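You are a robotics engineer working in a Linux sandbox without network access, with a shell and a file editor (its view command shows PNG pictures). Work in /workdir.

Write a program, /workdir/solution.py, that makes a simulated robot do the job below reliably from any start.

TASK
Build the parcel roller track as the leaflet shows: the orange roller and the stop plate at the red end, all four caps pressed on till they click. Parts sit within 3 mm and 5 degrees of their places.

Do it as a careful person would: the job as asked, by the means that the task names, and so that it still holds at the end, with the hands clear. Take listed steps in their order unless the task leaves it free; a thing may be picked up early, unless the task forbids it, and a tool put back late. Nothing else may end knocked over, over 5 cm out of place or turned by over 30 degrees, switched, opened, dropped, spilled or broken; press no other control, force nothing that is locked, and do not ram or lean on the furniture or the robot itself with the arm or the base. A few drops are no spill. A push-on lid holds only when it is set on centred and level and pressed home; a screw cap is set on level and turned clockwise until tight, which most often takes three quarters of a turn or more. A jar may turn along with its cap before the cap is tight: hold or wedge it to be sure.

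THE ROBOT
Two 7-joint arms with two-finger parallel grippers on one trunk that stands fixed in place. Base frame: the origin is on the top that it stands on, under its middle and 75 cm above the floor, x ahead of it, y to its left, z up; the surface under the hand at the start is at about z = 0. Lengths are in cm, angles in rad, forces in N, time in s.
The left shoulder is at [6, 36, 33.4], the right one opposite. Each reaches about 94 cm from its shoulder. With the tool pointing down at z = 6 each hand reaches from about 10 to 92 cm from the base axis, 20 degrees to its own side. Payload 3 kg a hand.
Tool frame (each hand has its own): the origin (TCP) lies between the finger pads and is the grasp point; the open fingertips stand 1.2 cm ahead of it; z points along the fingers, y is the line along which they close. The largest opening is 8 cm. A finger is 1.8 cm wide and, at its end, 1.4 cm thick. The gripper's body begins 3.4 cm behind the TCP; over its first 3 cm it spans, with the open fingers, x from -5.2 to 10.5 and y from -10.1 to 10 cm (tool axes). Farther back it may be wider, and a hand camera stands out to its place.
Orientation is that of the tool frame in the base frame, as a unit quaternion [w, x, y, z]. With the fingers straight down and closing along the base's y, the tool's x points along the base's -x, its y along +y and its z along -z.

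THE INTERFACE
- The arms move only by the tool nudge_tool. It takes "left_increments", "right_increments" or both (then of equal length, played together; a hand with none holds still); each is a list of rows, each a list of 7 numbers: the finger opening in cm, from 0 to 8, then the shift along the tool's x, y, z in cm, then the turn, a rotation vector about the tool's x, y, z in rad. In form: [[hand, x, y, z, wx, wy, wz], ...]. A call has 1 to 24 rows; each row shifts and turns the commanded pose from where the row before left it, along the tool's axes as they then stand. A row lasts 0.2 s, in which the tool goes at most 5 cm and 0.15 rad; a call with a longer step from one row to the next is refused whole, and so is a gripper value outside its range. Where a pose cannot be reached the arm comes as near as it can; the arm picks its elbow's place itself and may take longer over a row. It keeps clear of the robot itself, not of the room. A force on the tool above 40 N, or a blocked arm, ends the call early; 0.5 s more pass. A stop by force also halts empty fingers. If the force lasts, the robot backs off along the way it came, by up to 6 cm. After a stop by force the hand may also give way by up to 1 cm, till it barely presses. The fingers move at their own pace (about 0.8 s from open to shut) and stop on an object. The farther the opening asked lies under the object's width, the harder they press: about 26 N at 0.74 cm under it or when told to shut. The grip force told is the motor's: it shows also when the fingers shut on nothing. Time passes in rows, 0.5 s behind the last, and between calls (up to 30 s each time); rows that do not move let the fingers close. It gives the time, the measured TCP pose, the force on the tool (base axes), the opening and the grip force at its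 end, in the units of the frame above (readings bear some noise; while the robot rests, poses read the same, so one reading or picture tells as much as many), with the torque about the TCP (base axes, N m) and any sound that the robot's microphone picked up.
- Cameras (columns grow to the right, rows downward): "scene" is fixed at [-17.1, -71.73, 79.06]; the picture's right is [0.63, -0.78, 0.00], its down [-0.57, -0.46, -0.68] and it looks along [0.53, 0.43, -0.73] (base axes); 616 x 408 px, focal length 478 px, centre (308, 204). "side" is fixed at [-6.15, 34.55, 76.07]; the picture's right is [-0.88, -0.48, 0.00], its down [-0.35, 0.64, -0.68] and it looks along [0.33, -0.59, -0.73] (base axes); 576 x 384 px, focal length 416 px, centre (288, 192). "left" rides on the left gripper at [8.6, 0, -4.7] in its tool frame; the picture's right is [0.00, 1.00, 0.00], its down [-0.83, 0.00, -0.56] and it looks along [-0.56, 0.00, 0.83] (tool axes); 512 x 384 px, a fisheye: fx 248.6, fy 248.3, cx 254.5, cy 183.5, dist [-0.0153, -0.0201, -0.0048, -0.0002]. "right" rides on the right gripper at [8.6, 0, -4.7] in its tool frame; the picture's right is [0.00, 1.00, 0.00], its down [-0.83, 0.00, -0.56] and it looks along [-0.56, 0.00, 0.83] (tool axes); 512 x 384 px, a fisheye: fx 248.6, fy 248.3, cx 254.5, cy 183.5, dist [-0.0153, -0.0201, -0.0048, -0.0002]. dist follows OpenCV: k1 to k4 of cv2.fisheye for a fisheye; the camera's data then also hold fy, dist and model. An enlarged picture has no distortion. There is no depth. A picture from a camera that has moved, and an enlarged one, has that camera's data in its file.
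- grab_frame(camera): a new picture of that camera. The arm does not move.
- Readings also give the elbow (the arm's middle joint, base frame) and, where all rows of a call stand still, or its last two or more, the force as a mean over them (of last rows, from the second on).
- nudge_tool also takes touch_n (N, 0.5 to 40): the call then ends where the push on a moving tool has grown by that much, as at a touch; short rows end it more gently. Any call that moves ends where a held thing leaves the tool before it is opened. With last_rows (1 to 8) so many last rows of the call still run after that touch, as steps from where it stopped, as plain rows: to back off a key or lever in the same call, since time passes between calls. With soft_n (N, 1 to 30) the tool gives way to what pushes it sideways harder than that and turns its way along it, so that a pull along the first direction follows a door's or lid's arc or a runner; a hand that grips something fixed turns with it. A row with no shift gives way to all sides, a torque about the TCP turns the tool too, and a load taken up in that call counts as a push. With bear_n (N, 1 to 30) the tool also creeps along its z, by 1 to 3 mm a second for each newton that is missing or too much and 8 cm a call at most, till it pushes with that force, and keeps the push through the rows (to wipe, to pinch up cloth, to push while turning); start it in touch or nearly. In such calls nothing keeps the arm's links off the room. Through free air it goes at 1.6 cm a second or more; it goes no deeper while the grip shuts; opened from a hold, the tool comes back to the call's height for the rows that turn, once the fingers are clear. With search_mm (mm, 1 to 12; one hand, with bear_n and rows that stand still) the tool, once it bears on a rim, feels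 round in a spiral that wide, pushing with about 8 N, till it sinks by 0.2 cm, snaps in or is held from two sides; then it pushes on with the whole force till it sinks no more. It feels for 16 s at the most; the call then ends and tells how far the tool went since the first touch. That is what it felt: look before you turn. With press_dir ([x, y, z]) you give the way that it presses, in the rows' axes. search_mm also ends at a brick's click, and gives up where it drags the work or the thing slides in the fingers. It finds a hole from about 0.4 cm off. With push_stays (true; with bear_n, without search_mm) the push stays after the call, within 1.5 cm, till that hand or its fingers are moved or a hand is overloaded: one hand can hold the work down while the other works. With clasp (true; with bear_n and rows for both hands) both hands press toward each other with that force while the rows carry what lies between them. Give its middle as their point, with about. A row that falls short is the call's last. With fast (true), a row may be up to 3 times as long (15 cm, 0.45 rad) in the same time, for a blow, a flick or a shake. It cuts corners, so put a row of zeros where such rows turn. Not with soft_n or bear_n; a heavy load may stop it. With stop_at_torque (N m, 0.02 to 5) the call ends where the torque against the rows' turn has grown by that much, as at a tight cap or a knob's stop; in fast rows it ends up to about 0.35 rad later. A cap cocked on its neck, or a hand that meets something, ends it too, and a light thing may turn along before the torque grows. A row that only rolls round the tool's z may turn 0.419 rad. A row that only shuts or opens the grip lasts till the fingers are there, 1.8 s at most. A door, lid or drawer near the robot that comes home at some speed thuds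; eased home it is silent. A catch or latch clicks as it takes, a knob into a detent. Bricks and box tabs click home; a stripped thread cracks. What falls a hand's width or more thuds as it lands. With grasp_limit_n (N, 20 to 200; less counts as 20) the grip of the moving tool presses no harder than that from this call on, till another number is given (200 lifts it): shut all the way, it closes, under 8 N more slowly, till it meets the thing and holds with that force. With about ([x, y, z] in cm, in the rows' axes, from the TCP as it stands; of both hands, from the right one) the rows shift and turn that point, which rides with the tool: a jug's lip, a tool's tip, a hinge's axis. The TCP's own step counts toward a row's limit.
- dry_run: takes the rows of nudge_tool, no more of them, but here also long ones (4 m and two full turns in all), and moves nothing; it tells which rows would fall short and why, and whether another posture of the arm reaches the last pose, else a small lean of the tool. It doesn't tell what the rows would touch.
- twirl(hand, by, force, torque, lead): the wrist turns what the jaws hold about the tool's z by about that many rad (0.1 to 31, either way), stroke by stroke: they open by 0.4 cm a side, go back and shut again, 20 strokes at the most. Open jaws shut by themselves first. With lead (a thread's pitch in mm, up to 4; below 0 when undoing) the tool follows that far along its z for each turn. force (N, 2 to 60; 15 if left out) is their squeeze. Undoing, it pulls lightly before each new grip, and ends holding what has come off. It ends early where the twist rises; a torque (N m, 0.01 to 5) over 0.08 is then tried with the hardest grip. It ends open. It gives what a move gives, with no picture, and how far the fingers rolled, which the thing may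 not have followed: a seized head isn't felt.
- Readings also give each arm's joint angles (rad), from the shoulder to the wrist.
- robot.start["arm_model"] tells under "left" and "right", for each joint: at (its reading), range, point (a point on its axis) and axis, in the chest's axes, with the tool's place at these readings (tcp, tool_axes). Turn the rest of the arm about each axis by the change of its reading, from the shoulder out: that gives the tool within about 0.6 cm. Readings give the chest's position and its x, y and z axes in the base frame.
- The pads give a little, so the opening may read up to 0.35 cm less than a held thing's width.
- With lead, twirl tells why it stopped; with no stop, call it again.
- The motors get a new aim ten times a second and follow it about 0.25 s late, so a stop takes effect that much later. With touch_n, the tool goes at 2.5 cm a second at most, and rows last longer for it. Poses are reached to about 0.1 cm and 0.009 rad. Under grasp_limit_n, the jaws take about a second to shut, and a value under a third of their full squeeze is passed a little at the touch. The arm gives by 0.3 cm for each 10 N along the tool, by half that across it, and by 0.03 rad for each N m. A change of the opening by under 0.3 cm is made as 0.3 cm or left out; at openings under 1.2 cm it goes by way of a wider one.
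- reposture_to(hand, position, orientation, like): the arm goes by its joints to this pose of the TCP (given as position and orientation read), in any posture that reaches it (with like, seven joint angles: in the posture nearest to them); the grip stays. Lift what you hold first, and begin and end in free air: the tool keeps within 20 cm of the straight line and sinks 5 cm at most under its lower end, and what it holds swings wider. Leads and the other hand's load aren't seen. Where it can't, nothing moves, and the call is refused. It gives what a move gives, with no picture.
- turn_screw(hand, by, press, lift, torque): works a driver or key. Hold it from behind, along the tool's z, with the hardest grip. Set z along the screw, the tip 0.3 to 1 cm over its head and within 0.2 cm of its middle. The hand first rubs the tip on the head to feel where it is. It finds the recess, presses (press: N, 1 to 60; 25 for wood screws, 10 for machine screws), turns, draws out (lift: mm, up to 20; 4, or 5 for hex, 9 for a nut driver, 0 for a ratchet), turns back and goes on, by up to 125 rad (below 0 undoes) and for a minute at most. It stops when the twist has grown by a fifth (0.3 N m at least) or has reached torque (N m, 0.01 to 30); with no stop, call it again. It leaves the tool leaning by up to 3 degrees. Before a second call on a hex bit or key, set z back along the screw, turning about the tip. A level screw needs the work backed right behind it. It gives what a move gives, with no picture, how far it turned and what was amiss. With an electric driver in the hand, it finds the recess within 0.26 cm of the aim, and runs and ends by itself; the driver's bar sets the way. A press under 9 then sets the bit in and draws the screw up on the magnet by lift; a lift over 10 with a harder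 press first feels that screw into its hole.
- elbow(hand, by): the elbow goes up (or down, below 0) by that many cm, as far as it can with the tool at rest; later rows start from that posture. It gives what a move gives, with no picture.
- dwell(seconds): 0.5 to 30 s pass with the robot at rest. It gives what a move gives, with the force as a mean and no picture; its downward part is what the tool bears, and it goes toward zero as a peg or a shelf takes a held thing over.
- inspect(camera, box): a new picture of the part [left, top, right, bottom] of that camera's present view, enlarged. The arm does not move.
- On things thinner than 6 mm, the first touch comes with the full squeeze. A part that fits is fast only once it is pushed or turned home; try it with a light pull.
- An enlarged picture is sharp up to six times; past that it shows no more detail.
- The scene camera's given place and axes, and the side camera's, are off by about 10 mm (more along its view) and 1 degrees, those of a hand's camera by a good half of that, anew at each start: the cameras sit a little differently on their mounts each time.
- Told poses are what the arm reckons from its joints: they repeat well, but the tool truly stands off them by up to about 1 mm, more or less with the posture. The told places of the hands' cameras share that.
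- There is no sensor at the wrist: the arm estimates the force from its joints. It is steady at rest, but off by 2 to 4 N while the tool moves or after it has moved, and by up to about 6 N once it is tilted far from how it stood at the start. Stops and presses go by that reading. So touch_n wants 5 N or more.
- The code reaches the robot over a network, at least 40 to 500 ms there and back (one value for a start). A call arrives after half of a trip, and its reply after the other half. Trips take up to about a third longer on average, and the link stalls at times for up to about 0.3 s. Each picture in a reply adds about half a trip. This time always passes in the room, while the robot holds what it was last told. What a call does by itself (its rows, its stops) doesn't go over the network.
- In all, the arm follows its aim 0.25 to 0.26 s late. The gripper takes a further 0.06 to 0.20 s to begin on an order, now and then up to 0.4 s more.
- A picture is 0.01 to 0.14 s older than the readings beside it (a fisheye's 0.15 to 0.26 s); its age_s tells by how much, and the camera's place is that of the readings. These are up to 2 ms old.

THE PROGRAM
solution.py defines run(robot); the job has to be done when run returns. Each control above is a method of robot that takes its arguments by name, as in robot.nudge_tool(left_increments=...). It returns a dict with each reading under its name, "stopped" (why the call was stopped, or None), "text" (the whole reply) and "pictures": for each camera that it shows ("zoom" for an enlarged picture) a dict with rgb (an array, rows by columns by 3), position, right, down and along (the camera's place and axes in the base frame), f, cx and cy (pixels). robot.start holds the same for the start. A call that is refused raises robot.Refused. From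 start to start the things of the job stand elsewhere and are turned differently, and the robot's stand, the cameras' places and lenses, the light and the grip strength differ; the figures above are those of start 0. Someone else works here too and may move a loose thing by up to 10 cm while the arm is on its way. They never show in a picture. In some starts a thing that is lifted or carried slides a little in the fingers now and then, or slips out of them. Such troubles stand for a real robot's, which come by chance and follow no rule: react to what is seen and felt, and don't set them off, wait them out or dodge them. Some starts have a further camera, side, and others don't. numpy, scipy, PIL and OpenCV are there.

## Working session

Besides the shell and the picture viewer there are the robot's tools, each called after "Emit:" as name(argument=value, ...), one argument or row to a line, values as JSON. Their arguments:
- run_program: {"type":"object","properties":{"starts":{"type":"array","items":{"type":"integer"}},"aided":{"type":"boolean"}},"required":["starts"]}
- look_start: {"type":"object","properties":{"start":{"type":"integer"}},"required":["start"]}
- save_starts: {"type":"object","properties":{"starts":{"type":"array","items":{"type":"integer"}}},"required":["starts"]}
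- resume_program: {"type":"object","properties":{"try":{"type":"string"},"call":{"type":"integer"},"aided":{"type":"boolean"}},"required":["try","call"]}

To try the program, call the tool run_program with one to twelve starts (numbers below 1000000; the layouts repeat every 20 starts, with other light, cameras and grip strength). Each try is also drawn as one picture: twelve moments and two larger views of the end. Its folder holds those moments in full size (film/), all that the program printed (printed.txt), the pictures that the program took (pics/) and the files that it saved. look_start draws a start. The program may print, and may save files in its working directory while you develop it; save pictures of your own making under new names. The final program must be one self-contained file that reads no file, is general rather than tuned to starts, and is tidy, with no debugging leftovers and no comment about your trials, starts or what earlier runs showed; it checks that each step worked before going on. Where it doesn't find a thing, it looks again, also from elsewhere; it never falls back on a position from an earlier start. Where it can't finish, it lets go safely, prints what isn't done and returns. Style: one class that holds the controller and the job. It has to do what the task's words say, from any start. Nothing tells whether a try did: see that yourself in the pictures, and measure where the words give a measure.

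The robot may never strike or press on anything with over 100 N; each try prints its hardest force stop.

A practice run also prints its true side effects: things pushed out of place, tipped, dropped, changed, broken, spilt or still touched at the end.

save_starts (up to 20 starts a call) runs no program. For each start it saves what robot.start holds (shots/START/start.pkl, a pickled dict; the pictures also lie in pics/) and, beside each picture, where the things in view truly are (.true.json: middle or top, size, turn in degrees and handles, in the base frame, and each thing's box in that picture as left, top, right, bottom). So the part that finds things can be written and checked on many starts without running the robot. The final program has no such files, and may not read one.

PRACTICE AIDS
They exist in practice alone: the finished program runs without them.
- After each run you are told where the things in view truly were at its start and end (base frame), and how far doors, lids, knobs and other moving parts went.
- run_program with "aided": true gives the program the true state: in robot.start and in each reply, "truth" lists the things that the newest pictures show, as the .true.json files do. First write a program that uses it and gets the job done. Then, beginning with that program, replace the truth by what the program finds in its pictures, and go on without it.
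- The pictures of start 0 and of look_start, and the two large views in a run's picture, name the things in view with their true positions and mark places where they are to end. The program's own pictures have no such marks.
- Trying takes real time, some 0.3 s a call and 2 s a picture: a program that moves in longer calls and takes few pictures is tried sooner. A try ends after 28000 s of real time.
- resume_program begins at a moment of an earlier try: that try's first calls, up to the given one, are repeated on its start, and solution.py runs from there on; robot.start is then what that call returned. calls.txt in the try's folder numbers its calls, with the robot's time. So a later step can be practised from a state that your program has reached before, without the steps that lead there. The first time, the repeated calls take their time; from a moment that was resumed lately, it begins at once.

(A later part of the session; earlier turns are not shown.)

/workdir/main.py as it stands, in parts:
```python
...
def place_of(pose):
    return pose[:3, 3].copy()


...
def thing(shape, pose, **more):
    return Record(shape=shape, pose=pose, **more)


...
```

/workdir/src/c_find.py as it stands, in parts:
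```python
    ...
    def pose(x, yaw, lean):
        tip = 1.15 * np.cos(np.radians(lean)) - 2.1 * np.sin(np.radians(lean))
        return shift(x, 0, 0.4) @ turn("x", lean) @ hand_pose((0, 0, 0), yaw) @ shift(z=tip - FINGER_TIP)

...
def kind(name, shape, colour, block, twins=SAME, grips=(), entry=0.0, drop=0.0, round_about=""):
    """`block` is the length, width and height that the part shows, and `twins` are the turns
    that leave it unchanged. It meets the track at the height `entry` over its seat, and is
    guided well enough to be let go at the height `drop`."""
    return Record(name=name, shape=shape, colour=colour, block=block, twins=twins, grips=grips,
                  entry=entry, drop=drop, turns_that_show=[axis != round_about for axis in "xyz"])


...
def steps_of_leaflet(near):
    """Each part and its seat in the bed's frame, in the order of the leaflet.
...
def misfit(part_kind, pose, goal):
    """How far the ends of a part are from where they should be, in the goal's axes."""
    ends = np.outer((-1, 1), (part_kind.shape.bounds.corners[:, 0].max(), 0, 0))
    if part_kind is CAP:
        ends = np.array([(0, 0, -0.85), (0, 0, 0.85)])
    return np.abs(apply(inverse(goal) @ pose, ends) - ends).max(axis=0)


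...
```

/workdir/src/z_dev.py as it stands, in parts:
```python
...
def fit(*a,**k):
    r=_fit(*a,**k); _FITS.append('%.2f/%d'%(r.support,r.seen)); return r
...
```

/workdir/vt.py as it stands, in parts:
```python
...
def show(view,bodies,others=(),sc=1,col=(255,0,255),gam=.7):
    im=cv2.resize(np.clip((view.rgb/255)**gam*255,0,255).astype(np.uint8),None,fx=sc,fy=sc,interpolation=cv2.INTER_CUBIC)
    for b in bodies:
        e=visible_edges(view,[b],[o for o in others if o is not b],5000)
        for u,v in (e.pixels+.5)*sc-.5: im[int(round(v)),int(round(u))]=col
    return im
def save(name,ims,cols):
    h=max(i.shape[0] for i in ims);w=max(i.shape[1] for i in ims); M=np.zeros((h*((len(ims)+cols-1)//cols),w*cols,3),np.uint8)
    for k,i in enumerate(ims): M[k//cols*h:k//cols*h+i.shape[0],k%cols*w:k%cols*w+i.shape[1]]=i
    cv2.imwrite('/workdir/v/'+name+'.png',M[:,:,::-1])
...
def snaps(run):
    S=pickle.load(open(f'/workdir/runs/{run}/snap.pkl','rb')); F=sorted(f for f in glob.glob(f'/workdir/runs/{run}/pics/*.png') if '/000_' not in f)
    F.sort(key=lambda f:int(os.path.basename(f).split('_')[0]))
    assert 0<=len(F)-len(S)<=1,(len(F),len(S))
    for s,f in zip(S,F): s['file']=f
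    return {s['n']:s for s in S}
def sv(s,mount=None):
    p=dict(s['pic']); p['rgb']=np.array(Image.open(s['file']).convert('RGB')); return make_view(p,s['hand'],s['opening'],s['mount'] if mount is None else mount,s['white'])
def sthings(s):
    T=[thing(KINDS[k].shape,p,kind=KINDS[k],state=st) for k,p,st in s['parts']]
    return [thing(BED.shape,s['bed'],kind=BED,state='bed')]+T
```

```bash
cd /workdir && sed -n 1,420p src/d_job.py
```

```text
# -------------------------------------------------------------------------------- the job

WIDE = (96, 0, 416, 320)            # parts of the hand camera's view to enlarge
AHEAD = (96, 0, 416, 160)
SURVEY_POSES = [hand_pose((36, y, 26), 0, 34) for y in (-24, 4, -52)]
# Yaw, pitch and roll of the hand, and the camera's place measured from the bed's middle.
CALIBRATION_VIEWS = [(0, 34, 0, (3.4, 0, 25.6)), (0, 45, 18, (3.4, -3, 22.6)),
                     (30, 20, -20, (0.4, 9, 26.6)), (95, 34, 0, (2.4, 2, 25.6)),
                     (100, 58, 0, (0.4, 10, 22.6)), (70, 30, 22, (8.4, 0, 24.6))]
REST_POSE = hand_pose((33, -30, 32), 0, 20)
REST_JOINTS = [0.0, -0.6, 0.0, 2.6, 0.0, 1.5, 0.0]
WALL_AT = 64.0
BOARD_TOP = 0.6
JAW_ROOMS = 1.1, 0.5                # openings beyond a part's width when taking it
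LET_GO = 0.5                        # and when letting go of it


class TrackBuilder:
    """Moves the robot, keeps track of where everything is, and does the leaflet's steps."""

    def __init__(self, robot):
        self.robot = robot
        self.reading = robot.start
        self.jaws = 8.0
        self.sounds = []
        self.at_rest = True
        self.mount, self.white = np.eye(4), None
        self.fisheye = make_view(robot.start["pictures"]["right"], self.hand, 8.0, self.mount)
        self.camera = inverse(self.hand) @ self.fisheye.told
        self.shoulder = np.add(robot.start["chest position"], robot.start["arm_model"]["right"]["point"][1])
        self.bed = self.leaflet = self.floor = None
        self.parts, self.steps = [], []
        self.held = self.grip = self.frame = None
        self.likely_grips, self.free_spots = [], []
        column = [(0, 7.5), (40, 7.5)]
        self.room = [thing(make_shape([solid], spacing=3), np.eye(4)) for solid in (
            post(self.shoulder[0] - 1, self.shoulder[1], column, sides=12),
            post(self.shoulder[0] - 1, -self.shoulder[1], column, sides=12),
            post(0, 0, [(0, 5.5), (40, 5.5)], sides=12),
            box((WALL_AT, WALL_AT + 20), (-100, 100), (0, 80)))]

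    # ---- the arm

    def pose_of(self, side):
        pose = shift(*self.reading[side + "_position"])
        pose[:3, :3] = Rotation.from_quat(np.roll(self.reading[side + "_orientation"], -1)).as_matrix()
        return pose

    @property
    def hand(self):
        return self.pose_of("right")

    @property
    def opening(self):
        return self.reading["right_opening"]

    def take_reading(self, reply):
        self.reading = reply
        for line in reply["text"].splitlines():
            if line.startswith("heard"):
                self.sounds += [word for word in ("snap", "click", "pop") if word in line]
        if self.held is not None:
            self.held.pose = self.hand @ self.grip

    def nudge(self, steps, side="right", **options):
        """Plays the steps; tells whether all of them ran."""
        rows = [[float(self.jaws if side == "right" else 8), *map(float, step)] for step in steps]
        self.at_rest = False
        for first in range(0, len(rows), 24):
            self.take_reading(self.robot.nudge_tool(**{side + "_increments": rows[first:first + 24]}, **options))
            if self.reading["stopped"] or "out of reach" in self.reading["text"]:
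                return False
        return True

    def move(self, *legs, side="right", **options):
        """Goes along straight legs, each a pose and a pace in cm per row, and comes to rest."""
        steps, start = [], self.pose_of(side)
        for goal, pace in legs:
            distance, angle = gap(start, goal)
            count = int(np.ceil(max(distance / pace, angle / min(0.13, 0.05 * pace), 1)))
            poses = [blend(start, goal, k / count) for k in range(count + 1)]
            steps += [step_of(inverse(a) @ b) for a, b in zip(poses, poses[1:])]
            start = goal
        return self.nudge(steps + [np.zeros(6)], side, **options)

    def set_jaws(self, opening):
        self.jaws = min(8.0, max(0.0, opening))
        self.nudge([np.zeros(6)])

    def in_reach(self, poses):
        poses = [self.hand, *poses]
        rows = [[float(self.jaws), *map(float, step_of(inverse(a) @ b))] for a, b in zip(poses, poses[1:])]
        try:
            return "every row is in reach" in self.robot.dry_run(right_increments=rows)["text"]
        except self.robot.Refused:
            return False

    def strain(self, hand):
        """A cost for poses that fold the arm up tightly or twist its wrist far."""
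        axis = hand[:3, 2]
        to_wrist = place_of(hand) - 21 * axis - self.shoulder
        lengthwise = to_wrist @ axis
        sideways = np.linalg.norm(to_wrist - lengthwise * axis)
        margin = np.hypot(sideways - 8.8, lengthwise) - 21.3
        yaw = hand_angles(hand)[0]
        return 0.3 * max(0.0, 2 - margin) ** 2 + (max(0.0, abs(yaw - 45) - 50) / 50) ** 2

    def obstacles(self, without=None):
        known = [self.bed, self.leaflet, self.floor, *self.parts, *self.room]
        return [item for item in known if item is not None and item is not without]

    def routes(self, start, goal, load=None, grip=None):
        """Ways from one pose to another over the top of the track, the best first."""
        def movers(hand):
            carried = [thing(load.shape, hand @ grip)] if load is not None else []
            return whole_hand(hand, self.jaws if load is None else 2.0) + carried

        def aloft(hand):
            lowest = min(apply(item.pose, item.shape.probes)[:, 2].min() for item in movers(hand))
            return raised(hand, max(0.0, BOARD_TOP + 8.8 - lowest))

        obstacles = self.obstacles(load)
        first, last = aloft(start), aloft(goal)
        found = []
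        for out, up in ((0, 0), (4, 0), (8, 0), (-5, 0), (0, 6), (5, 6), (-5, 8)):
            way = [first]
            for share in (0.25, 0.5, 0.75):
                point = place_of(first) * (1 - share) + place_of(last) * share + (out, 0, up)
                angles = hand_angles(first) * (1 - share) + hand_angles(last) * share
                way.append(aloft(hand_pose(point, *angles)))
            way.append(last)
            checks = [blend(a, b, share) for a, b in zip(way, way[1:]) for share in (0.5, 1)][:-1]
            cost = 0.15 * (abs(out) + up) + max(self.strain(hand) for hand in checks)
            if found and cost > min(known for known, _ in found) + 1:
                continue
            cost += max(crowding(movers(hand), obstacles, 1.2, 0.3) for hand in checks)
            if cost < BLOCKED:
                found.append((cost, way + [goal]))
        return [way for _, way in sorted(found, key=lambda pair: pair[0])]

    def travel(self, goal):
        """Goes to a pose in free air."""
        for way in self.routes(self.hand, goal, self.held, self.grip)[:3]:
            if self.in_reach(way):
                pace = 4.0 if self.held is None else 3.0
                legs = [(way[0], 2.0)] + [(pose, pace) for pose in way[1:-1]] + [(goal, 2.0)]
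                if not self.move(*legs):
                    raise RuntimeError("the arm was stopped on its way")
                return
        raise RuntimeError("there is no free way")

    def straighten_arm(self):
        """Brings the elbow back up after it has wandered aside."""
        if abs(self.reading["right_joint angles"][2]) > 1.2:
            self.travel(REST_POSE)
            try:
                self.take_reading(self.robot.reposture_to(
                    hand="right", position=self.reading["right_position"],
                    orientation=self.reading["right_orientation"], like=REST_JOINTS))
            except self.robot.Refused:
                pass

    # ---- the eyes

    def look(self, window=None):
        if not self.at_rest:
            self.take_reading(self.robot.dwell(seconds=0.5))
            self.at_rest = True
        if window is None:
            picture = self.robot.grab_frame(camera="right")["pictures"]["right"]
        else:
            picture = self.robot.inspect(camera="right", box=list(window))["pictures"]["zoom"]
        view = make_view(picture, self.hand, self.opening, self.mount, self.white)
        self.white = view.white
        return view

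    def visible_things(self, *without):
        known = [self.bed, self.leaflet, *self.parts]
        return [item for item in known if item is not None and not any(item is w for w in without)]

    def find_bed(self):
        """Finds the bed and its red end, and calibrates the hand camera on it."""
        for pose in SURVEY_POSES:
            self.travel(pose)
            view = self.look()
            guesses = [place @ flip @ shift(z=BED_THICKNESS / 2) for flip in END_FOR_END
                       for place in block_places([view], BED.colour, BED.block, BOARD_TOP, [], 2)]
            fits = [fit([view], [thing(BED.shape, guess)], [], (0.8, 0.8, 0.5, 0.015, 0.015, 0.04))
                    for guess in guesses]
            fits = [found for found in fits if found.support > 0.7]
            if fits:
                break
        else:
            raise RuntimeError("the bed was not found")
        rough = max(fits, key=lambda found: len(found.matches.points)).pose
        bed = shift(*rough[:2, 3], BOARD_TOP + BED_THICKNESS) @ turn("z", heading(rough))
        views = []
        for yaw, pitch, roll, camera in CALIBRATION_VIEWS:
            goal = hand_pose(place_of(bed) + camera, yaw, pitch, roll) @ shift(*-place_of(self.camera))
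            if self.in_reach([goal]) and self.move((goal, 4.0)):
                views.append(self.look((96, 24, 416, 344)))
        for spread in ((1, 1, 0.6, 0.015, 0.015, 0.03), (0.1, 0.1, 0.1, 0.003, 0.003, 0.003)):
            fits = [(v, fit([v], [thing(BED.shape, bed)], [], spread)) for v in views]
            fits = [(v, found.matches) for v, found in fits if found.support > 0.6]
            if len(fits) < 4:
                raise RuntimeError("the hand camera could not be calibrated")
            self.mount, bed = calibrate(*zip(*fits), bed)
            for view in views:
                view.pose = view.told @ self.mount
        self.bed = thing(BED.shape, bed)
        self.floor = thing(make_shape([box((-90, 90), (-60, 60), (-9, -BED_THICKNESS))], spacing=20), bed)
        self.steps = steps_of_leaflet(np.sign(apply(inverse(bed), self.shoulder)[1]))
        return views

    def find_leaflet(self, views):
        for place in block_places(views, LEAFLET.colour, LEAFLET.block, 0.0, [self.bed], 2):
            foot = place @ turn("z", 180 * (place[:2, 1] @ place[:2, 3] < 0)) @ shift(y=-2.5)
            found = fit(best_views(views, place_of(foot), 4), [thing(LEAFLET.shape, foot)],
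                        [self.bed], (0.8, 0.8, 0.1, 0.01, 0.01, 0.04))
            if found.support > 0.7:
                self.leaflet = thing(LEAFLET.shape, found.pose)
                return

    def loose(self, part_kind):
        placed = [step.part for step in self.steps]
        return [part for part in self.parts
                if part.kind is part_kind and part is not self.held and not any(part is p for p in placed)]

    def missing(self, part_kind):
        return sum(step.kind is part_kind for step in self.steps) - sum(p.kind is part_kind for p in self.parts)

    def find_parts(self, views, part_kind):
        """Adds the parts of one kind that are not known yet."""
        wanted = self.missing(part_kind)
        if wanted == 0:
            return
        others = self.visible_things()
        floor = self.bed.pose[2, 3] - BED_THICKNESS + 0.1
        fits = []
        for place in block_places(views, part_kind.colour, part_kind.block, floor, others, wanted + 2):
            near = best_views(views, place_of(place), 4)
            spread = 0.4, 0.4, 0.25, 0.003, 0.003, 0.04
            ways = END_FOR_END if part_kind is RAMP else SAME
            fits.append(max((fit(near, [thing(part_kind.shape, place @ way)], others, spread)
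                             for way in ways), key=lambda found: found.support))
        for found in sorted(fits, key=lambda found: -found.support):
            part = thing(part_kind.shape, found.pose, kind=part_kind)
            if found.support > 0.6 and self.missing(part_kind) and \
                    all(clearance(part, other, 0) > -0.3 for other in self.visible_things()):
                self.parts.append(part)

    def survey(self, views=()):
        """Looks over the board and finds all loose parts anew."""
        views = list(views)
        for pose in sorted(SURVEY_POSES, key=lambda pose: gap(pose, self.hand)[0]):
            self.travel(pose)
            views.append(self.look())
        self.parts = self.built()
        self.find_leaflet(views)
        for part_kind in (PLATE, RAMP, BAR, RAIL, BLUE_ROLLER, ORANGE_ROLLER, CAP):
            self.find_parts(views, part_kind)

    def built(self):
        return [step.part for step in self.steps if step.part is not None]

    def locate_track(self, views):
        """Checks where the track is; returns the bed's pose as these views have it."""
        track = [self.bed, *self.built()]
        others = self.visible_things(*track)
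        still, moved = (fit(views[:1], track, others, (size, size, 0.02, 3e-4, 3e-4, size / 20))
                        for size in (0.08, 0.6))
        if max(still.support, moved.support) < 0.55:
            raise RuntimeError("the track is not where it was")
        found = moved if moved.support > still.support + 0.05 else still
        if misfit(BED, found.pose, self.bed.pose).max() > 0.2:
            for item in track:
                item.pose = found.move @ item.pose
        found = fit(views, [self.bed], self.visible_things(self.bed), (0.07, 0.07, 0.02, 3e-4, 3e-4, 0.003))
        return found.pose if found.support > 0.5 else self.bed.pose

    def close_up(self, points):
        """An enlarged picture of the given points."""
        camera = self.hand @ self.camera @ self.mount
        pixels = project(self.fisheye, points, camera)
        local = apply(inverse(camera), points)
        beyond = max(0.0, (-local[:, 1] / local[:, 2]).max() - 0.8)     # over the upper border
        low, high = pixels.min(axis=0) - 14, pixels.max(axis=0) + 14
        middle, half = (low + high) / 2, np.maximum((high - low) / 2, 42)
        half[0] = min(160, max(half[0], 170 * beyond))
        size = np.array(self.fisheye.rgb.shape[1::-1])
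        low = np.clip(middle - half, 0, size - 8)
        return self.look(map(int, [*low, *np.clip(np.minimum(middle + half, high + 20), low + 8, size)]))

    def locate_held(self):
        """Measures how the held part lies in the fingers; returns the views that it took."""
        part = self.held
        if self.opening < 0.3:
            raise RuntimeError("the part slipped out of the fingers")
        views = [self.look(AHEAD if part.kind in (RAIL, BAR) else WIDE)]
        others = self.visible_things(part)
        pads = self.hand @ shift(z=PAD_MIDDLE)
        lean = 0.08 if part.kind is RAMP else 0.015
        found = None
        for wide, grip in product((1, 3), self.likely_grips):
            spread = 0.25 * wide, 0.06 * wide, 0.25 * wide, lean * wide, 0.05 * wide, 0.015
            other = fit(views, [thing(part.shape, self.hand @ grip)], others, spread, pads)
            if found is None or other.support > found.support + 0.01:
                found = other
        if found.support < 0.65:
            raise RuntimeError("the part is not seen in the fingers")
        seen = apply(found.pose, found.matches.points)
        ahead = project(views[0], seen)[:, 1]
        ends = [ahead < ahead.min() + 60, ahead > ahead.max() - 60]
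        views += [self.close_up(seen[end]) for end in ([slice(None)] if part.kind is CAP else ends)]
        fine = fit(views, [thing(part.shape, found.pose)], others, (0.1, 0.04, 0.1, 0.015, 0.02, 0.005), pads)
        nominal = self.likely_grips[0]
        change = step_of(inverse(self.hand @ nominal) @ (fine if fine.support > 0.55 else found).pose)
        change[3:] *= part.kind.turns_that_show
        self.grip = nominal @ motion(change)
        part.pose = self.hand @ self.grip
        return views

    # ---- choosing a grip

    def release_height(self, hand, width, without):
        """How far over a pose the opening fingers must stay to keep clear of the track."""
        for height in np.arange(0, 2.7, 0.1):
            if crowding(whole_hand(raised(hand, height), width + LET_GO), self.obstacles(without)) < BLOCKED:
                return height
        return np.inf

    def ways_to_take(self, parts, grip):
        ways, obstacles = [], self.obstacles()
        for part, twin in product(parts, parts[0].kind.twins):
            hand = part.pose @ twin @ grip.take
            cost = self.strain(hand)
            for room in JAW_ROOMS if cost < 8 and hand[2, 2] < -0.4 else ():
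                crowded = crowding(whole_hand(hand, grip.width + room), obstacles)
                if crowded < BLOCKED:
                    ways.append(Record(cost=cost + crowded + 3 * abs(hand[2, 1]), part=part, twin=twin,
                                       hand=hand, opening=grip.width + room))
                    break
                cost += 1
        return sorted(ways, key=lambda way: way.cost)[:3]

    def ways_to_put(self, part_kind, goals, grip, obstacles):
        ways = []
        for goal, twin in product(goals, part_kind.twins):
            hand = goal @ twin @ grip.hold
            cost = self.strain(hand) + self.strain(raised(hand, part_kind.entry)) + 3 * abs(hand[2, 1])
            for height in sorted({0, part_kind.drop}) if cost < 12 and hand[2, 2] < -0.4 else ():
                crowded = crowding(whole_hand(raised(hand, height), grip.width + LET_GO), obstacles)
                if crowded < BLOCKED:
                    ways.append(Record(cost=cost + crowded, pose=goal @ twin, hand=raised(hand, height)))
                    break
                cost += 2
        return sorted(ways, key=lambda way: way.cost)[:4]

    def plans(self, parts, goals):
        """Ways to take one of the parts and put it at one of the goals, the best first."""
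        found = []
        for grip in parts[0].kind.grips:
            puts = self.ways_to_put(parts[0].kind, goals, grip, self.obstacles(parts[0] if len(parts) == 1 else None))
            for take, put in product(self.ways_to_take(parts, grip) if puts else (), puts):
                found.append(Record(cost=grip.cost + take.cost + put.cost, grip=grip, take=take, put=put))
        return sorted(found, key=lambda plan: plan.cost)

    def workable_plan(self, parts, goals):
        """The best plan for which the arm has a free way."""
        refused = []
        for plan in self.plans(parts, goals):
            take, put, part = plan.take.hand, plan.put.hand, plan.take.part
            if len(refused) > 12:
                break
            if any(np.less(gap(hand, other), (0.4, 0.04)).all() for hand in (take, put) for other in refused):
                continue
            there = self.routes(self.hand, raised(take, 6))
            if not there or not self.in_reach([*there[0], take]):
                refused.append(take)
                continue
            on = self.routes(take, raised(put, part.kind.entry + 1.3), part, inverse(plan.take.twin @ plan.grip.hold))
            if on and self.in_reach([*there[0], take, *on[0], put]):
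                return plan
            refused.append(put)
        return None

    def plan_regrip(self, parts, goal):
        """A plan that sets a part down where it can be taken as its seat needs it."""
        part_kind = parts[0].kind
        for spot in self.free_spots:
            poses = [spot @ turn("z", angle) @ shift(z=-part_kind.shape.bounds.corners[:, 2].min())
                     for angle in ((0,) if part_kind is CAP else (0, 90, 180, 270))]
            trials = [thing(part_kind.shape, pose, kind=part_kind) for pose in poses]
            poses = [trial.pose for trial in trials
                     if crowding([trial], self.visible_things(), 2.0, 1.0) < BLOCKED
                     and self.workable_plan([trial], [goal])]
            plan = self.workable_plan(parts, poses) if poses else None
            if plan is not None:
                return plan
        return None

    # ---- handling a part

    def pick(self, plan):
        """Takes the part after a last look at it; tells whether the plan still held."""
        part, twin, grip = plan.take.part, plan.take.twin, plan.grip
        self.jaws = plan.take.opening
        self.travel(raised(plan.take.hand, 6))
        view = self.look(AHEAD if part.kind in (RAIL, BAR) else WIDE)
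        found = fit([view], [part], self.visible_things(part), (0.3, 0.3, 0.06, 0.003, 0.003, 0.02))
        if found.support < 0.6:
            raise RuntimeError("the part is no longer where it was")
        change = step_of(inverse(part.pose) @ found.pose)
        change[3:] *= part.kind.turns_that_show
        part.pose = part.pose @ motion(change)
        if np.linalg.norm(change[:3]) > 0.6:
            return False
        take = part.pose @ twin @ grip.take
```

```bash
cd /workdir && sed -n '421,$p' src/d_job.py; cat src/z_dev.py mk.sh lg.sh vt.py ob.py
```

```text
        self.move((raised(take, 3.5), 1.5))
        if not self.move((raised(take, 1), 0.5), (take, 0.3), touch_n=8):
            raise RuntimeError("the hand met something on its way down")
        self.set_jaws(0)
        if abs(self.opening - grip.width) > (0.7 if part.kind is RAMP else 0.35):
            raise RuntimeError("the fingers did not close on the part")
        part.pose = part.origin = part.pose @ twin
        self.held, self.grip = part, inverse(grip.take)
        self.likely_grips = [inverse(grip.hold)]
        if part.kind is RAMP and gap(grip.take, grip.hold)[1] > 0.05:
            self.likely_grips.append(self.grip)
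        if not self.move((raised(self.hand, 2.5), 0.6)):
            raise RuntimeError("the part could not be lifted")
        self.grip = self.likely_grips[0]
        return True

    def hand_for(self, seat, height):
        """The pose of the hand that holds the part at a height over its seat."""
        return self.frame @ shift(z=height) @ seat @ inverse(self.grip)

    def off_seat(self, seat, height=0.0):
        return misfit(self.held.kind, self.held.pose, self.frame @ shift(z=height) @ seat)

    def height_over(self, seat):
        return (inverse(self.frame) @ self.held.pose)[2, 3] - seat[2, 3]

    def align(self, seat, height):
        """Brings the held part exactly over its seat."""
        for _ in range(5):
            if not self.move((self.hand_for(seat, height), 0.6)):
                raise RuntimeError("the part could not be brought over its seat")
            off = self.off_seat(seat, height)
            if max(off[:2]) < 0.06 and off[2] < 0.2:
                return

    def lower(self, seat, *legs, touch=8):
        """Lowers the held part toward its seat; each leg is a height over it and a pace."""
        return self.move(*[(self.hand_for(seat, height), pace) for height, pace in legs], touch_n=touch)

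    def insert(self, seat):
        """Lowers the aligned part into its seat; tells whether it got there."""
        part = self.held
        entry, stop = part.kind.entry, 0.0
        if part.kind in (RAIL, BAR):
            free = self.lower(seat, (entry - 0.9, 0.2))
            self.locate_held()
            if not free or self.off_seat(seat, entry - 0.9)[2] > 0.5:
                return False
            self.lower(seat, (0.5, 0.4), (-0.15, 0.15), touch=9)
        else:
            stop = self.release_height(self.hand_for(seat, 0), self.opening, part)
            if stop > 2.6:
                return False
            self.lower(seat, (max(stop, 0.5), 0.3), (stop or -0.15, 0.15))
        self.locate_held()
        return self.off_seat(seat, stop)[2] < 0.4

    def bear_down(self, force, **options):
        down = self.hand[:3, :3].T @ -self.frame[:3, 2]
        self.nudge([np.zeros(6)] * 4, bear_n=force, press_dir=list(map(float, down)), **options)

    def put_on_pin(self, seat):
        """Sets the held cap on its pin and presses, if the fingers have room to follow it."""
        self.sounds.clear()
        stop = self.release_height(self.hand_for(seat, 0), self.opening, self.held)
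        if stop > 0.7:
            return False
        self.lower(seat, (stop, 0.2), touch=6)
        for force in (14, 22):
            if self.clicked() or (stop > 0 and self.height_over(seat) < stop + 0.2):
                break
            self.bear_down(force, search_mm=3)
            if self.height_over(seat) > 0.8:
                return False
        return self.clicked() or self.height_over(seat) < stop + 0.3

    def press_from_above(self, cap):
        """Presses on a cap with the edge of the shut finger tips till it clicks."""
        self.set_jaws(0)
        hand = self.hand
        edge = apply(hand, (-0.9 * np.sign(hand[2, 0]), 0, FINGER_TIP))
        contact = shift(*(apply(cap.pose, (0, 0, 0.85)) - edge)) @ hand
        self.move((raised(contact, 2), 1.0), (raised(contact, 0.8), 0.4))
        self.move((raised(contact, -0.2), 0.15), touch_n=6)
        for force in (18, 26, 34):
            if not self.clicked():
                self.bear_down(force)
        self.move((raised(self.hand, 2), 0.8), (raised(self.hand, 4), 2.0))

    def clicked(self):
        return bool(self.sounds) and self.sounds[-1] != "pop"

    def let_go(self):
        self.held = None
        self.set_jaws(self.opening + LET_GO)
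        self.move((raised(self.hand, 2.5), 0.8), (raised(self.hand, 5), 2.0))

    def beside(self, pose, distance):
        """The pose shifted along its fingers' line, first toward the middle of the track."""
        inward = np.sign(pose[:3, 1] @ (place_of(self.bed.pose) - place_of(pose))) or 1.0
        way = np.r_[pose[:2, 1], 0] * inward * distance
        return [shift(*way) @ pose, shift(*-way) @ pose]

    def seated(self, part, seat):
        """Looks from two places whether a part sits in its seat."""
        window = AHEAD if part.kind in (RAIL, BAR) else WIDE
        views = [self.look(window)]
        for pose in self.beside(raised(self.hand, 2), 7):
            if crowding(whole_hand(pose, self.jaws), self.obstacles()) < BLOCKED and self.in_reach([pose]):
                self.move((pose, 3.0))
                views.append(self.look(window))
                break
        goal = self.frame @ seat
        others = self.visible_things(part)
        home, astray = (fit(views, [thing(part.shape, goal)], others, np.repeat(sizes, 3))
                        for sizes in ((0.1, 0.01), (0.5, 0.07)))
        found = astray if astray.support > home.support + 0.03 else home
        part.pose = found.pose
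        return found.support > 0.55 and misfit(part.kind, found.pose, goal).max() < 0.3

    def lookout(self, over):
        """A pose near the one over a seat from which the held part does not hide the pin."""
        if self.held.kind is CAP:
            return shift(*-1.8 * over[:2, 0] / np.linalg.norm(over[:2, 0])) @ over
        return self.beside(over, 2.2)[0] if self.held.kind in ON_PINS else over

    def place(self, plan, step):
        """Carries the held part to its seat and leaves it there."""
        part = self.held
        seat = inverse(self.bed.pose) @ plan.put.pose
        over = part.kind.entry + 1.3
        # Rails and bars go a little outward, to leave more room between them.
        outward = shift(y=0.06 * np.sign(seat[1, 3]) * (part.kind in (RAIL, BAR)))
        self.travel(self.lookout(raised(plan.put.pose @ plan.grip.hold, over)))
        for lengthwise in (0, 0, 1, -1, 2, -2):
            views = self.locate_held()
            if part.kind is CAP:
                views.append(self.close_up(apply(self.bed.pose @ seat, [(0, 0, -0.8), (0, 0, 0.4)])))
            self.frame = self.locate_track(views)
            aim = outward @ seat @ shift(x=lengthwise * (0.15 if part.kind in (RAIL, BAR) else 0.08))
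            self.align(aim, part.kind.entry + 0.45)
            if self.put_on_pin(aim) if part.kind is CAP else self.insert(aim):
                break
            hand = raised(self.hand, over - self.height_over(seat))
            self.move((hand, 0.5), (self.lookout(hand), 1.0))
        else:
            raise RuntimeError("the part does not go into its seat")
        self.let_go()
        if part.kind is CAP and not self.clicked():
            part.pose = self.frame @ seat
            self.press_from_above(part)
        if not self.seated(part, seat) or (part.kind is CAP and not self.clicked()):
            raise RuntimeError("the part is not in its seat")
        step.part, part.pose = part, self.bed.pose @ seat
        if part.kind in (RAIL, BAR):
            self.free_spots.append(shift(*part.origin[:2, 3], self.bed.pose[2, 3] - BED_THICKNESS))

    def set_down(self, pose):
        """Leaves the held part at a pose outside the track."""
        self.frame = np.eye(4)
        self.travel(self.hand_for(pose, 4))
        self.locate_held()
        self.align(pose, 2)
        self.lower(pose, (0.5, 0.3), (-0.2, 0.15), touch=6)
        part = self.held
        self.let_go()
        part.pose = pose

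    def do_step(self, step):
        for _ in range(6):
            self.straighten_arm()
            parts = self.loose(step.kind)
            if not parts:
                self.survey()
                continue
            goal = self.bed.pose @ step.seat
            direct = self.workable_plan(parts, [goal])
            plan = direct or self.plan_regrip(parts, goal)
            if plan is None:
                raise RuntimeError("no way to take the part")
            try:
                if not self.pick(plan):
                    continue
                if direct:
                    self.place(plan, step)
                    return
                self.set_down(plan.put.pose)
            except RuntimeError as trouble:
                print(f"{step.kind.name}: {trouble}")
                if self.held is not None or "seat" in str(trouble):
                    raise
                self.set_jaws(plan.take.opening)
                self.survey()
        raise RuntimeError("the part was not found")

    def park_left_arm(self):
        self.move((REST_POSE, 4.0))
        self.move((hand_pose((40, 20, 35)), 4.0), (hand_pose((25, 60, 35), 45), 4.0), side="left")

    def build(self):
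        try:
            self.park_left_arm()
            self.survey(self.find_bed())
            for step in self.steps:
                self.do_step(step)
            self.jaws = 8.0
            self.travel(SURVEY_POSES[0])
            print("The track is built.")
        except RuntimeError as trouble:
            print("Not done:", trouble, [step.kind.name for step in self.steps if step.part is None])


def run(robot):
    TrackBuilder(robot).build()


# ---- development wrapper
import sys as _sys, pickle as _pk, time as _tm, traceback as _tb
_B=[None]; _TR=[None]
def _f(a,n=2): return '['+' '.join(('%.'+str(n)+'f')%x for x in np.ravel(a))+']'
def _ps(T): return _f(place_of(T))+_f(hand_angles(T),0)
def _truth(item):
    T=_TR[0]
    if not T or not hasattr(item,'kind'): return ''
    key={'rail':'rail','guide bar':'bar','blue roller':'blue','orange roller':'orange','stop plate':'stop','ramp':'ramp','cap':'cap'}[item.kind.name]
    T=[t for t in T if key in t['name'] and 'yaw' in t and 'tilt' in t]
    if not T: return ' T none'
    t=min(T,key=lambda t:np.linalg.norm(t['centre']-place_of(item.pose)))
    return ' T%s y%s t%s'%(t['centre'],t['yaw'],t['tilt'])
class _Robot:
    def __init__(s,r): s.r=r; s.start=r.start; s.Refused=r.Refused; s.n=0; s.rec=[('start',{},{a:b for a,b in r.start.items() if a not in('pictures','truth')})]
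    def __getattr__(s,name):
        def call(**k):
            s.n+=1
            try: out=getattr(s.r,name)(**k)
            except s.Refused as e: print('  #%d REFUSED'%s.n,name,str(e)[:200]); s.rec.append((name,k,str(e))); raise
            s.rec.append((name,k,{a:b for a,b in out.items() if a not in('pictures','truth')})); s.last=out
            if out.get('truth'): T=out['truth']; _TR[0]=T['things'] if isinstance(T,dict) else T
            if name=='dry_run':
                if 'every row is in reach' not in out['text']: print('  #%d dry'%s.n,out['text'][:260].replace('\n',' '))
            elif name not in('grab_frame','inspect','dwell'):
                ex=[l for l in out['text'].split('\n') if not l.startswith(('left','right_','right joints','chest','clock','stops so far'))]
                ex=' '.join(ex).replace('the force on the tool changed by as much as was asked','TOUCH').split('; the commanded')[0]
                p=_B[0].pose_of.__func__(Record(reading=out),'right')
                print('  #%d %.0fs %s F%s op%.2f J%s %s'%(s.n,out['clock'],_ps(p),_f(out['right_contact_force'],0),out['right_opening'],_f(out['right_joint angles'],1),ex[:300]))
            return out
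        return call
def _wrap(name,after):
    f=getattr(TrackBuilder,name,None)
    if f is None: return
    def g(s,*a,**k):
        t=_tm.process_time(); _FITS.clear()
        try: r=f(s,*a,**k)
        except RuntimeError as e:
            if not getattr(e,'told',0): print('!!',name,'#%d'%s.robot.n,e,' '.join(_FITS[-6:])); e.told=1
            raise
        m=after(s,r,*a)
        if m is not None: print(name,m,'(%.1fs)'%(_tm.process_time()-t) if _tm.process_time()-t>1.5 else '')
        return r
    setattr(TrackBuilder,name,g)
_FITS=[]; _fit=fit
def fit(*a,**k):
    r=_fit(*a,**k); _FITS.append('%.2f/%d'%(r.support,r.seen)); return r
def _pp(p): return '%s%s y%.1f t%.1f'%(p.kind.name if hasattr(p,'kind') else '',_f(place_of(p.pose)),heading(p.pose),np.degrees(np.arccos(np.clip(p.pose[2,2],-1,1))))
_wrap('find_bed',lambda s,r:_pp(s.bed)+' mount'+_f(step_of(s.mount),3))
_wrap('survey',lambda s,r,*a:'leaflet '+(_pp(s.leaflet) if s.leaflet else 'NONE')+'; '+'; '.join(_pp(p) for p in s.parts if not any(p is t.part for t in s.steps)))
_wrap('locate_track',lambda s,r,*a:' '.join(_FITS)+' '+_pp(Record(pose=r)))
_wrap('locate_held',lambda s,r,*a:' '.join(_FITS)+' '+_pp(s.held)+' grip'+_f(place_of(s.grip))+_f(hand_angles(inverse(s.grip)),1)+_truth(s.held))
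_wrap('workable_plan',lambda s,r,*a:'NONE' if r is None else '%s cost %.1f take%s put%s hold%s'%(_pp(r.take.part),r.cost,_ps(r.take.hand),_ps(r.put.hand),_f(place_of(inverse(r.grip.hold)))))
_wrap('pick',lambda s,r,p:'%s %s %s'%(r,' '.join(_FITS),_truth(p.take.part)))
_wrap('insert',lambda s,r,seat,*a:'%s h%.2f'%(r,s.height_over(seat)))
_wrap('press_from_above',lambda s,r,*a:str(s.sounds))
_wrap('put_on_pin',lambda s,r,seat,*a:'%s h%.2f %s'%(r,s.height_over(seat),s.sounds))
_wrap('seated',lambda s,r,p,seat,*a:'%s %s %s off%s%s'%(r,' '.join(_FITS),_pp(p),_f(misfit(p.kind,p.pose,s.bed.pose@seat)),_truth(p)))
for _n in ('travel','align','place','do_step'): _wrap(_n,lambda *a:None)
_SNAP=[]; _look=TrackBuilder.look
def look(s,*a,**k):
    a=[list(x) for x in a]; v=_look(s,*a,**k); a=a[0] if a else None; out=s.robot.last
    _SNAP.append(dict(n=s.robot.n,why=_sys._getframe(1).f_code.co_name,pic={c:b for c,b in list(out['pictures'].values())[0].items() if c!='rgb'},box=a,hand=s.hand,opening=s.opening,mount=s.mount,white=s.white,
        bed=None if s.bed is None else s.bed.pose.copy(),leaflet=None if s.leaflet is None else s.leaflet.pose.copy(),grip=None if s.grip is None else s.grip.copy(),
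        parts=[(p.kind.name,p.pose.copy(),'held' if p is s.held else 'placed' if any(p is t.part for t in s.steps) else 'loose') for p in s.parts],truth=[(t['name'],list(t['centre']),t.get('yaw'),t.get('tilt')) for t in _TR[0] or [] if 'centre' in t]))
    return v
TrackBuilder.look=look
def run(robot):
    real=_sys.stdout; _sys.stdout=open('log.txt','w',buffering=1); R=_Robot(robot); b=TrackBuilder(R); _B[0]=b; t=_tm.time()
    try: b.build()
    except Exception: _tb.print_exc(file=_sys.stdout)
    print('cpu %.0f real %.0f'%(_tm.process_time(),_tm.time()-t))
    _pk.dump(_SNAP,open('snap.pkl','wb'))
    _pk.dump([(n,k,o if isinstance(o,str) else {a:b for a,b in o.items() if a!='pictures'}) for n,k,o in R.rec],open('calls.pkl','wb'))
    _sys.stdout=real
    print('done',sum(s.part is not None for s in b.steps),'/15',*[l[:110] for l in open('log.txt') if l.startswith(('!!','Not','Trace'))][:8])
#!/bin/bash
cd /workdir; cat src/a_geo.py src/b_vis.py src/c_find.py src/d_job.py > main.py; if [ "$1" = final ]; then cp main.py solution.py; else cat main.py src/z_dev.py > solution.py; fi; python -c "
import time;t=time.time();import solution;print('import',round(time.time()-t,1))"
#!/bin/bash
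# lg.sh run [from-pattern] : vision/summary lines only
awk -v p="${2:-.}" '$0~p{f=1} f' runs/$1/log.txt | grep -v "^  #" | cut -c1-${W:-200}
import pickle,glob,os,sys,time
exec(open('/workdir/src/a_geo.py').read()+open('/workdir/src/b_vis.py').read()+open('/workdir/src/c_find.py').read())
np.set_printoptions(precision=3,suppress=True,linewidth=200)
def ld(run,n,mount=np.eye(4),white=None,op=8):
    p=pickle.load(open(f'/workdir/runs/{run}/{n}.pkl','rb')); H=np.eye(4); H[:3,3],H[:3,:3]=p['right_pose']
    return make_view(p,H,op,mount,white)
def tr(run,n): return pickle.load(open(f'/workdir/runs/{run}/{n}.truth','rb'))
def show(view,bodies,others=(),sc=1,col=(255,0,255),gam=.7):
    im=cv2.resize(np.clip((view.rgb/255)**gam*255,0,255).astype(np.uint8),None,fx=sc,fy=sc,interpolation=cv2.INTER_CUBIC)
    for b in bodies:
        e=visible_edges(view,[b],[o for o in others if o is not b],5000)
        for u,v in (e.pixels+.5)*sc-.5: im[int(round(v)),int(round(u))]=col
    return im
def save(name,ims,cols):
    h=max(i.shape[0] for i in ims);w=max(i.shape[1] for i in ims); M=np.zeros((h*((len(ims)+cols-1)//cols),w*cols,3),np.uint8)
    for k,i in enumerate(ims): M[k//cols*h:k//cols*h+i.shape[0],k%cols*w:k%cols*w+i.shape[1]]=i
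    cv2.imwrite('/workdir/v/'+name+'.png',M[:,:,::-1])
RUNS=['012_start%d'%i for i in (2,3,4,5,7,8,9,10,11,12)]+['011_start1']
BP=shift(23.6,-24,1.4)@turn('z',-90)
import json
from PIL import Image
def lp(n,run='015_start0'):
    p=json.load(open(f'/workdir/runs/{run}/pics/{n}.json')); p['rgb']=np.array(Image.open(f'/workdir/runs/{run}/pics/{n}.png').convert('RGB')); return p
KINDS={k.name:k for k in (RAIL,BAR,BLUE_ROLLER,ORANGE_ROLLER,PLATE,RAMP,CAP)}
def snaps(run):
    S=pickle.load(open(f'/workdir/runs/{run}/snap.pkl','rb')); F=sorted(f for f in glob.glob(f'/workdir/runs/{run}/pics/*.png') if '/000_' not in f)
    F.sort(key=lambda f:int(os.path.basename(f).split('_')[0]))
    assert 0<=len(F)-len(S)<=1,(len(F),len(S))
    for s,f in zip(S,F): s['file']=f
    return {s['n']:s for s in S}
def sv(s,mount=None):
    p=dict(s['pic']); p['rgb']=np.array(Image.open(s['file']).convert('RGB')); return make_view(p,s['hand'],s['opening'],s['mount'] if mount is None else mount,s['white'])
def sthings(s):
    T=[thing(KINDS[k].shape,p,kind=KINDS[k],state=st) for k,p,st in s['parts']]
    return [thing(BED.shape,s['bed'],kind=BED,state='bed')]+T
import pickle,sys,glob,os,time
exec(open('/workdir/vt.py').read().replace("open('/workdir/src/c_find.py').read())","open('/workdir/src/c_find.py').read()+open('/workdir/src/d_job.py').read())"))
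class Fake:
    Refused=KeyError
    def __init__(s,k=0): s.start=pickle.load(open(f'/workdir/shots/{k}/start.pkl','rb'))
def builder(s):
    b=TrackBuilder(Fake()); b.mount=s['mount']; b.white=s['white']; bed=s['bed']; b.bed=thing(BED.shape,bed)
    b.floor=thing(make_shape([box((-90,90),(-60,60),(-9,-BED_THICKNESS))],spacing=20),bed); b.steps=steps_of_leaflet(-1)
    b.leaflet=thing(LEAFLET.shape,s['leaflet']); b.parts=sthings(s)[1:]
    for p in b.parts:
        if p.state=='placed': min([t for t in b.steps if t.kind is p.kind],key=lambda t:np.linalg.norm(place_of(bed@t.seat)-place_of(p.pose))).part=p
    return b
def margin(h):
    a=h[:3,2]; t=place_of(h)-21*a-np.array([6,-36,33.4]); l=t@a; s=np.linalg.norm(t-l*a); return np.hypot(s-8.8,l)-21.3
def ps(T): return '%s%s'%(np.round(place_of(T),1),np.round(hand_angles(T)))
```

```bash
cd /workdir && ls runs | tail -12; for r in runs/019_*; do echo == $r; W=170 ./lg.sh $(basename $r) | tail -7; done
```

```text
013_start0
014_start0
015_start0
016_start0
016_start1
017_start0
017_start1
018_start0
019_start0
019_start1
019_start3
019_start7
== runs/019_start0
locate_track 0.95/450 0.95/450 0.96/470 [23.63 -24.05 1.47] y-90.0 t0.2 
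locate_held 0.97/58 0.97/63 0.72/140 blue roller[23.55 -28.25 2.74] y-0.3 t3.1 grip[-1.61 0.09 0.88][0.2 35.3 0.0] T[23.5, -28.3, 3.6] y-90.0 t93 
insert False h-0.63 
!! place #227 the part does not go into its seat 0.97/58 0.97/63 0.72/140
blue roller: the part does not go into its seat
Not done: the part does not go into its seat ['blue roller', 'blue roller', 'blue roller', 'blue roller', 'ramp', 'stop plate', 'guide bar', 'guide bar', 'cap', 'cap', 'c
cpu 22 real 441
== runs/019_start1
locate_track 0.95/450 0.94/450 0.99/481 [23.53 -23.84 1.42] y-90.0 t0.1 
locate_held 0.79/108 0.97/68 0.76/135 blue roller[23.39 -27.83 2.00] y0.0 t0.6 grip[-1.85 0.41 1.24][0.4 36.5 0.0] T[23.5, -28.2, 3.3] y-90.0 t90 
insert False h-1.32 
!! place #235 the part does not go into its seat 0.79/108 0.97/68 0.76/135
blue roller: the part does not go into its seat
Not done: the part does not go into its seat ['blue roller', 'blue roller', 'blue roller', 'blue roller', 'ramp', 'stop plate', 'guide bar', 'guide bar', 'cap', 'cap', 'c
cpu 21 real 474
== runs/019_start3
locate_held 0.97/175 0.97/173 0.97/305 rail[29.38 -24.10 2.98] y90.4 t0.2 grip[1.27 0.09 1.43][-0.4 24.4 -0.3] T[29.5, -24.1, 2.8] y90.0 t0 
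insert True h0.17 
seated False 0.85/465 0.85/464 rail[29.44 -24.11 3.33] y90.4 t0.6 off[0.08 0.09 0.57] T[29.5, -24.1, 2.8] y90.0 t0 
!! place #114 the part is not in its seat 0.85/465 0.85/464
rail: the part is not in its seat
Not done: the part is not in its seat ['rail', 'orange roller', 'blue roller', 'blue roller', 'blue roller', 'blue roller', 'ramp', 'stop plate', 'guide bar', 'guide bar'
cpu 15 real 237
== runs/019_start7
locate_held 0.99/161 0.99/161 0.97/292 rail[29.51 -24.09 8.03] y89.8 t0.8 grip[1.14 -0.05 1.65][0.0 30.0 0.1] T[29.4, -24.0, 7.9] y90.0 t1 
locate_held 1.00/173 1.00/173 0.99/308 rail[29.58 -24.05 3.71] y89.8 t2.0 grip[1.08 -0.08 1.72][0.2 32.0 0.1] T[29.5, -24.0, 3.6] y90.0 t2 
insert False h0.94 
!! locate_held #110 the part slipped out of the fingers 
rail: the part slipped out of the fingers
Not done: the part slipped out of the fingers ['rail', 'orange roller', 'blue roller', 'blue roller', 'blue roller', 'blue roller', 'ramp', 'stop plate', 'guide bar', 'gu
cpu 16 real 240
```

```bash
cd /workdir && cat > t1.py <<'EOF'
exec(open('/workdir/vt.py').read())
for run in ['019_start0','019_start1','019_start3','019_start7','018_start0']:
    try: S=snaps(run)
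    except Exception as e: print(run,e); continue
    L=[s for s in S.values() if s['why']=='seated']
    for a,b in zip(L[::2],L[1::2]):
        T=sthings(a); bed=T[0]
        steps=steps_of_leaflet(-1); n=sum(t.state=='placed' for t in T); st=steps[n]
        goal=bed.pose@st.seat
        part=min([t for t in T if t.kind is st.kind and t.state=='loose'],key=lambda t:np.linalg.norm(place_of(t.pose)-place_of(goal)))
        V=[sv(a),sv(b)]; out=[]
        for sp in ((0.01,0.001),(0.04,0.003),(0.1,0.01),(0.5,0.07)):
            f=fit(V,[thing(part.shape,goal)],[t for t in T if t is not part],np.repeat(sp,3))
            out.append('%.2f %d/%d %s'%(f.support,len(f.matches.points),f.seen,np.round(misfit(st.kind,f.pose,goal),2)))
        print(run,a['n'],st.kind.name,' | '.join(out))
EOF
python t1.py
```

```text
019_start0 73 rail 1.00 503/503 [0.01 0.01 0.02] | 1.00 496/496 [0.01 0.03 0.11] | 1.00 494/494 [0.01 0.04 0.15] | 1.00 494/494 [0.01 0.04 0.16]
019_start0 112 rail 0.96 452/470 [0.01 0.04 0.02] | 0.96 452/471 [0.01 0.04 0.09] | 0.96 451/469 [0.01 0.04 0.11] | 0.96 451/469 [0.01 0.04 0.12]
019_start0 143 orange roller 0.85 271/331 [0.02 0.01 0.01] | 0.91 285/318 [0.11 0.03 0.02] | 0.90 285/319 [0.12 0.03 0.01] | 0.91 275/318 [0.13 0.05 0.08]
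019_start1 75 rail 0.98 507/518 [0.02 0.03 0.01] | 0.98 506/516 [0.03 0.03 0.06] | 0.98 507/517 [0.03 0.03 0.09] | 0.98 507/517 [0.03 0.03 0.09]
019_start1 114 rail 0.97 457/472 [0.05 0.02 0.04] | 0.97 457/472 [0.07 0.03 0.07] | 0.97 457/472 [0.07 0.03 0.1 ] | 0.97 457/472 [0.07 0.03 0.11]
019_start1 147 orange roller 0.89 294/339 [0.02 0.06 0.  ] | 0.90 291/334 [0.07 0.09 0.03] | 0.92 279/313 [0.1  0.1  0.12] | 0.91 287/328 [0.1  0.12 0.13]
019_start3 73 rail 0.98 475/486 [0.05 0.05 0.05] | 0.98 474/486 [0.06 0.06 0.09] | 0.98 477/486 [0.07 0.06 0.14] | 0.98 478/486 [0.07 0.06 0.15]
019_start3 110 rail 0.55 262/474 [0.   0.02 0.03] | 0.84 391/465 [0.1  0.08 0.42] | 0.85 394/465 [0.08 0.09 0.57] | 0.85 394/465 [0.08 0.1  0.61]
019_start7 74 rail 0.98 468/476 [0.01 0.02 0.02] | 0.98 468/476 [0.02 0.04 0.07] | 0.98 466/474 [0.02 0.04 0.1 ] | 0.98 466/474 [0.02 0.05 0.11]
018_start0 [Errno 2] No such file or directory: '/workdir/runs/018_start0/snap.pkl'
```

```bash
cd /workdir && cat > t2.py <<'EOF'
exec(open('/workdir/vt.py').read())
ims=[]
for run in ['019_start0','019_start1']:
    S=snaps(run)
    L=[s for s in S.values() if any(k.endswith('roller') and st=='held' for k,p,st in s['parts'])]
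    print(run,[(s['n'],s['why'],s['box']) for s in L[:12]])
    for s in L[:3]+L[6:9]:
        T=sthings(s); h=[t for t in T if t.state=='held']
        im=show(sv(s),[],T,1); ims.append(im); print(im.shape)
save('a',[cv2.resize(i,(320,int(320*i.shape[0]/i.shape[1]))) for i in ims],6)
EOF
python t2.py
```

```text
019_start0 [(130, 'locate_held', [96, 0, 416, 320]), (131, 'close_up', [215, 128, 311, 214]), (132, 'close_up', [218, 289, 307, 373]), (137, 'locate_held', [96, 0, 416, 320]), (138, 'close_up', [214, 131, 311, 217]), (139, 'close_up', [218, 292, 307, 376]), (161, 'locate_held', [96, 0, 416, 320]), (162, 'close_up', [217, 129, 311, 218]), (163, 'close_up', [220, 292, 307, 376]), (168, 'locate_held', [96, 0, 416, 320]), (169, 'close_up', [219, 167, 311, 255]), (170, 'close_up', [222, 288, 307, 372])]
(512, 512, 3)
(512, 512, 3)
(512, 512, 3)
(512, 512, 3)
(512, 512, 3)
(512, 512, 3)
019_start1 [(132, 'locate_held', [96, 0, 416, 320]), (133, 'close_up', [229, 136, 318, 225]), (134, 'close_up', [229, 283, 313, 367]), (141, 'locate_held', [96, 0, 416, 320]), (142, 'close_up', [229, 135, 318, 224]), (143, 'close_up', [229, 283, 313, 367]), (165, 'locate_held', [96, 0, 416, 320]), (166, 'close_up', [230, 134, 316, 221]), (167, 'close_up', [229, 284, 313, 368]), (172, 'locate_held', [96, 0, 416, 320]), (173, 'close_up', [235, 165, 319, 251]), (174, 'close_up', [232, 284, 316, 368])]
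(512, 512, 3)
(512, 512, 3)
(512, 512, 3)
(512, 512, 3)
(512, 512, 3)
(512, 512, 3)
```

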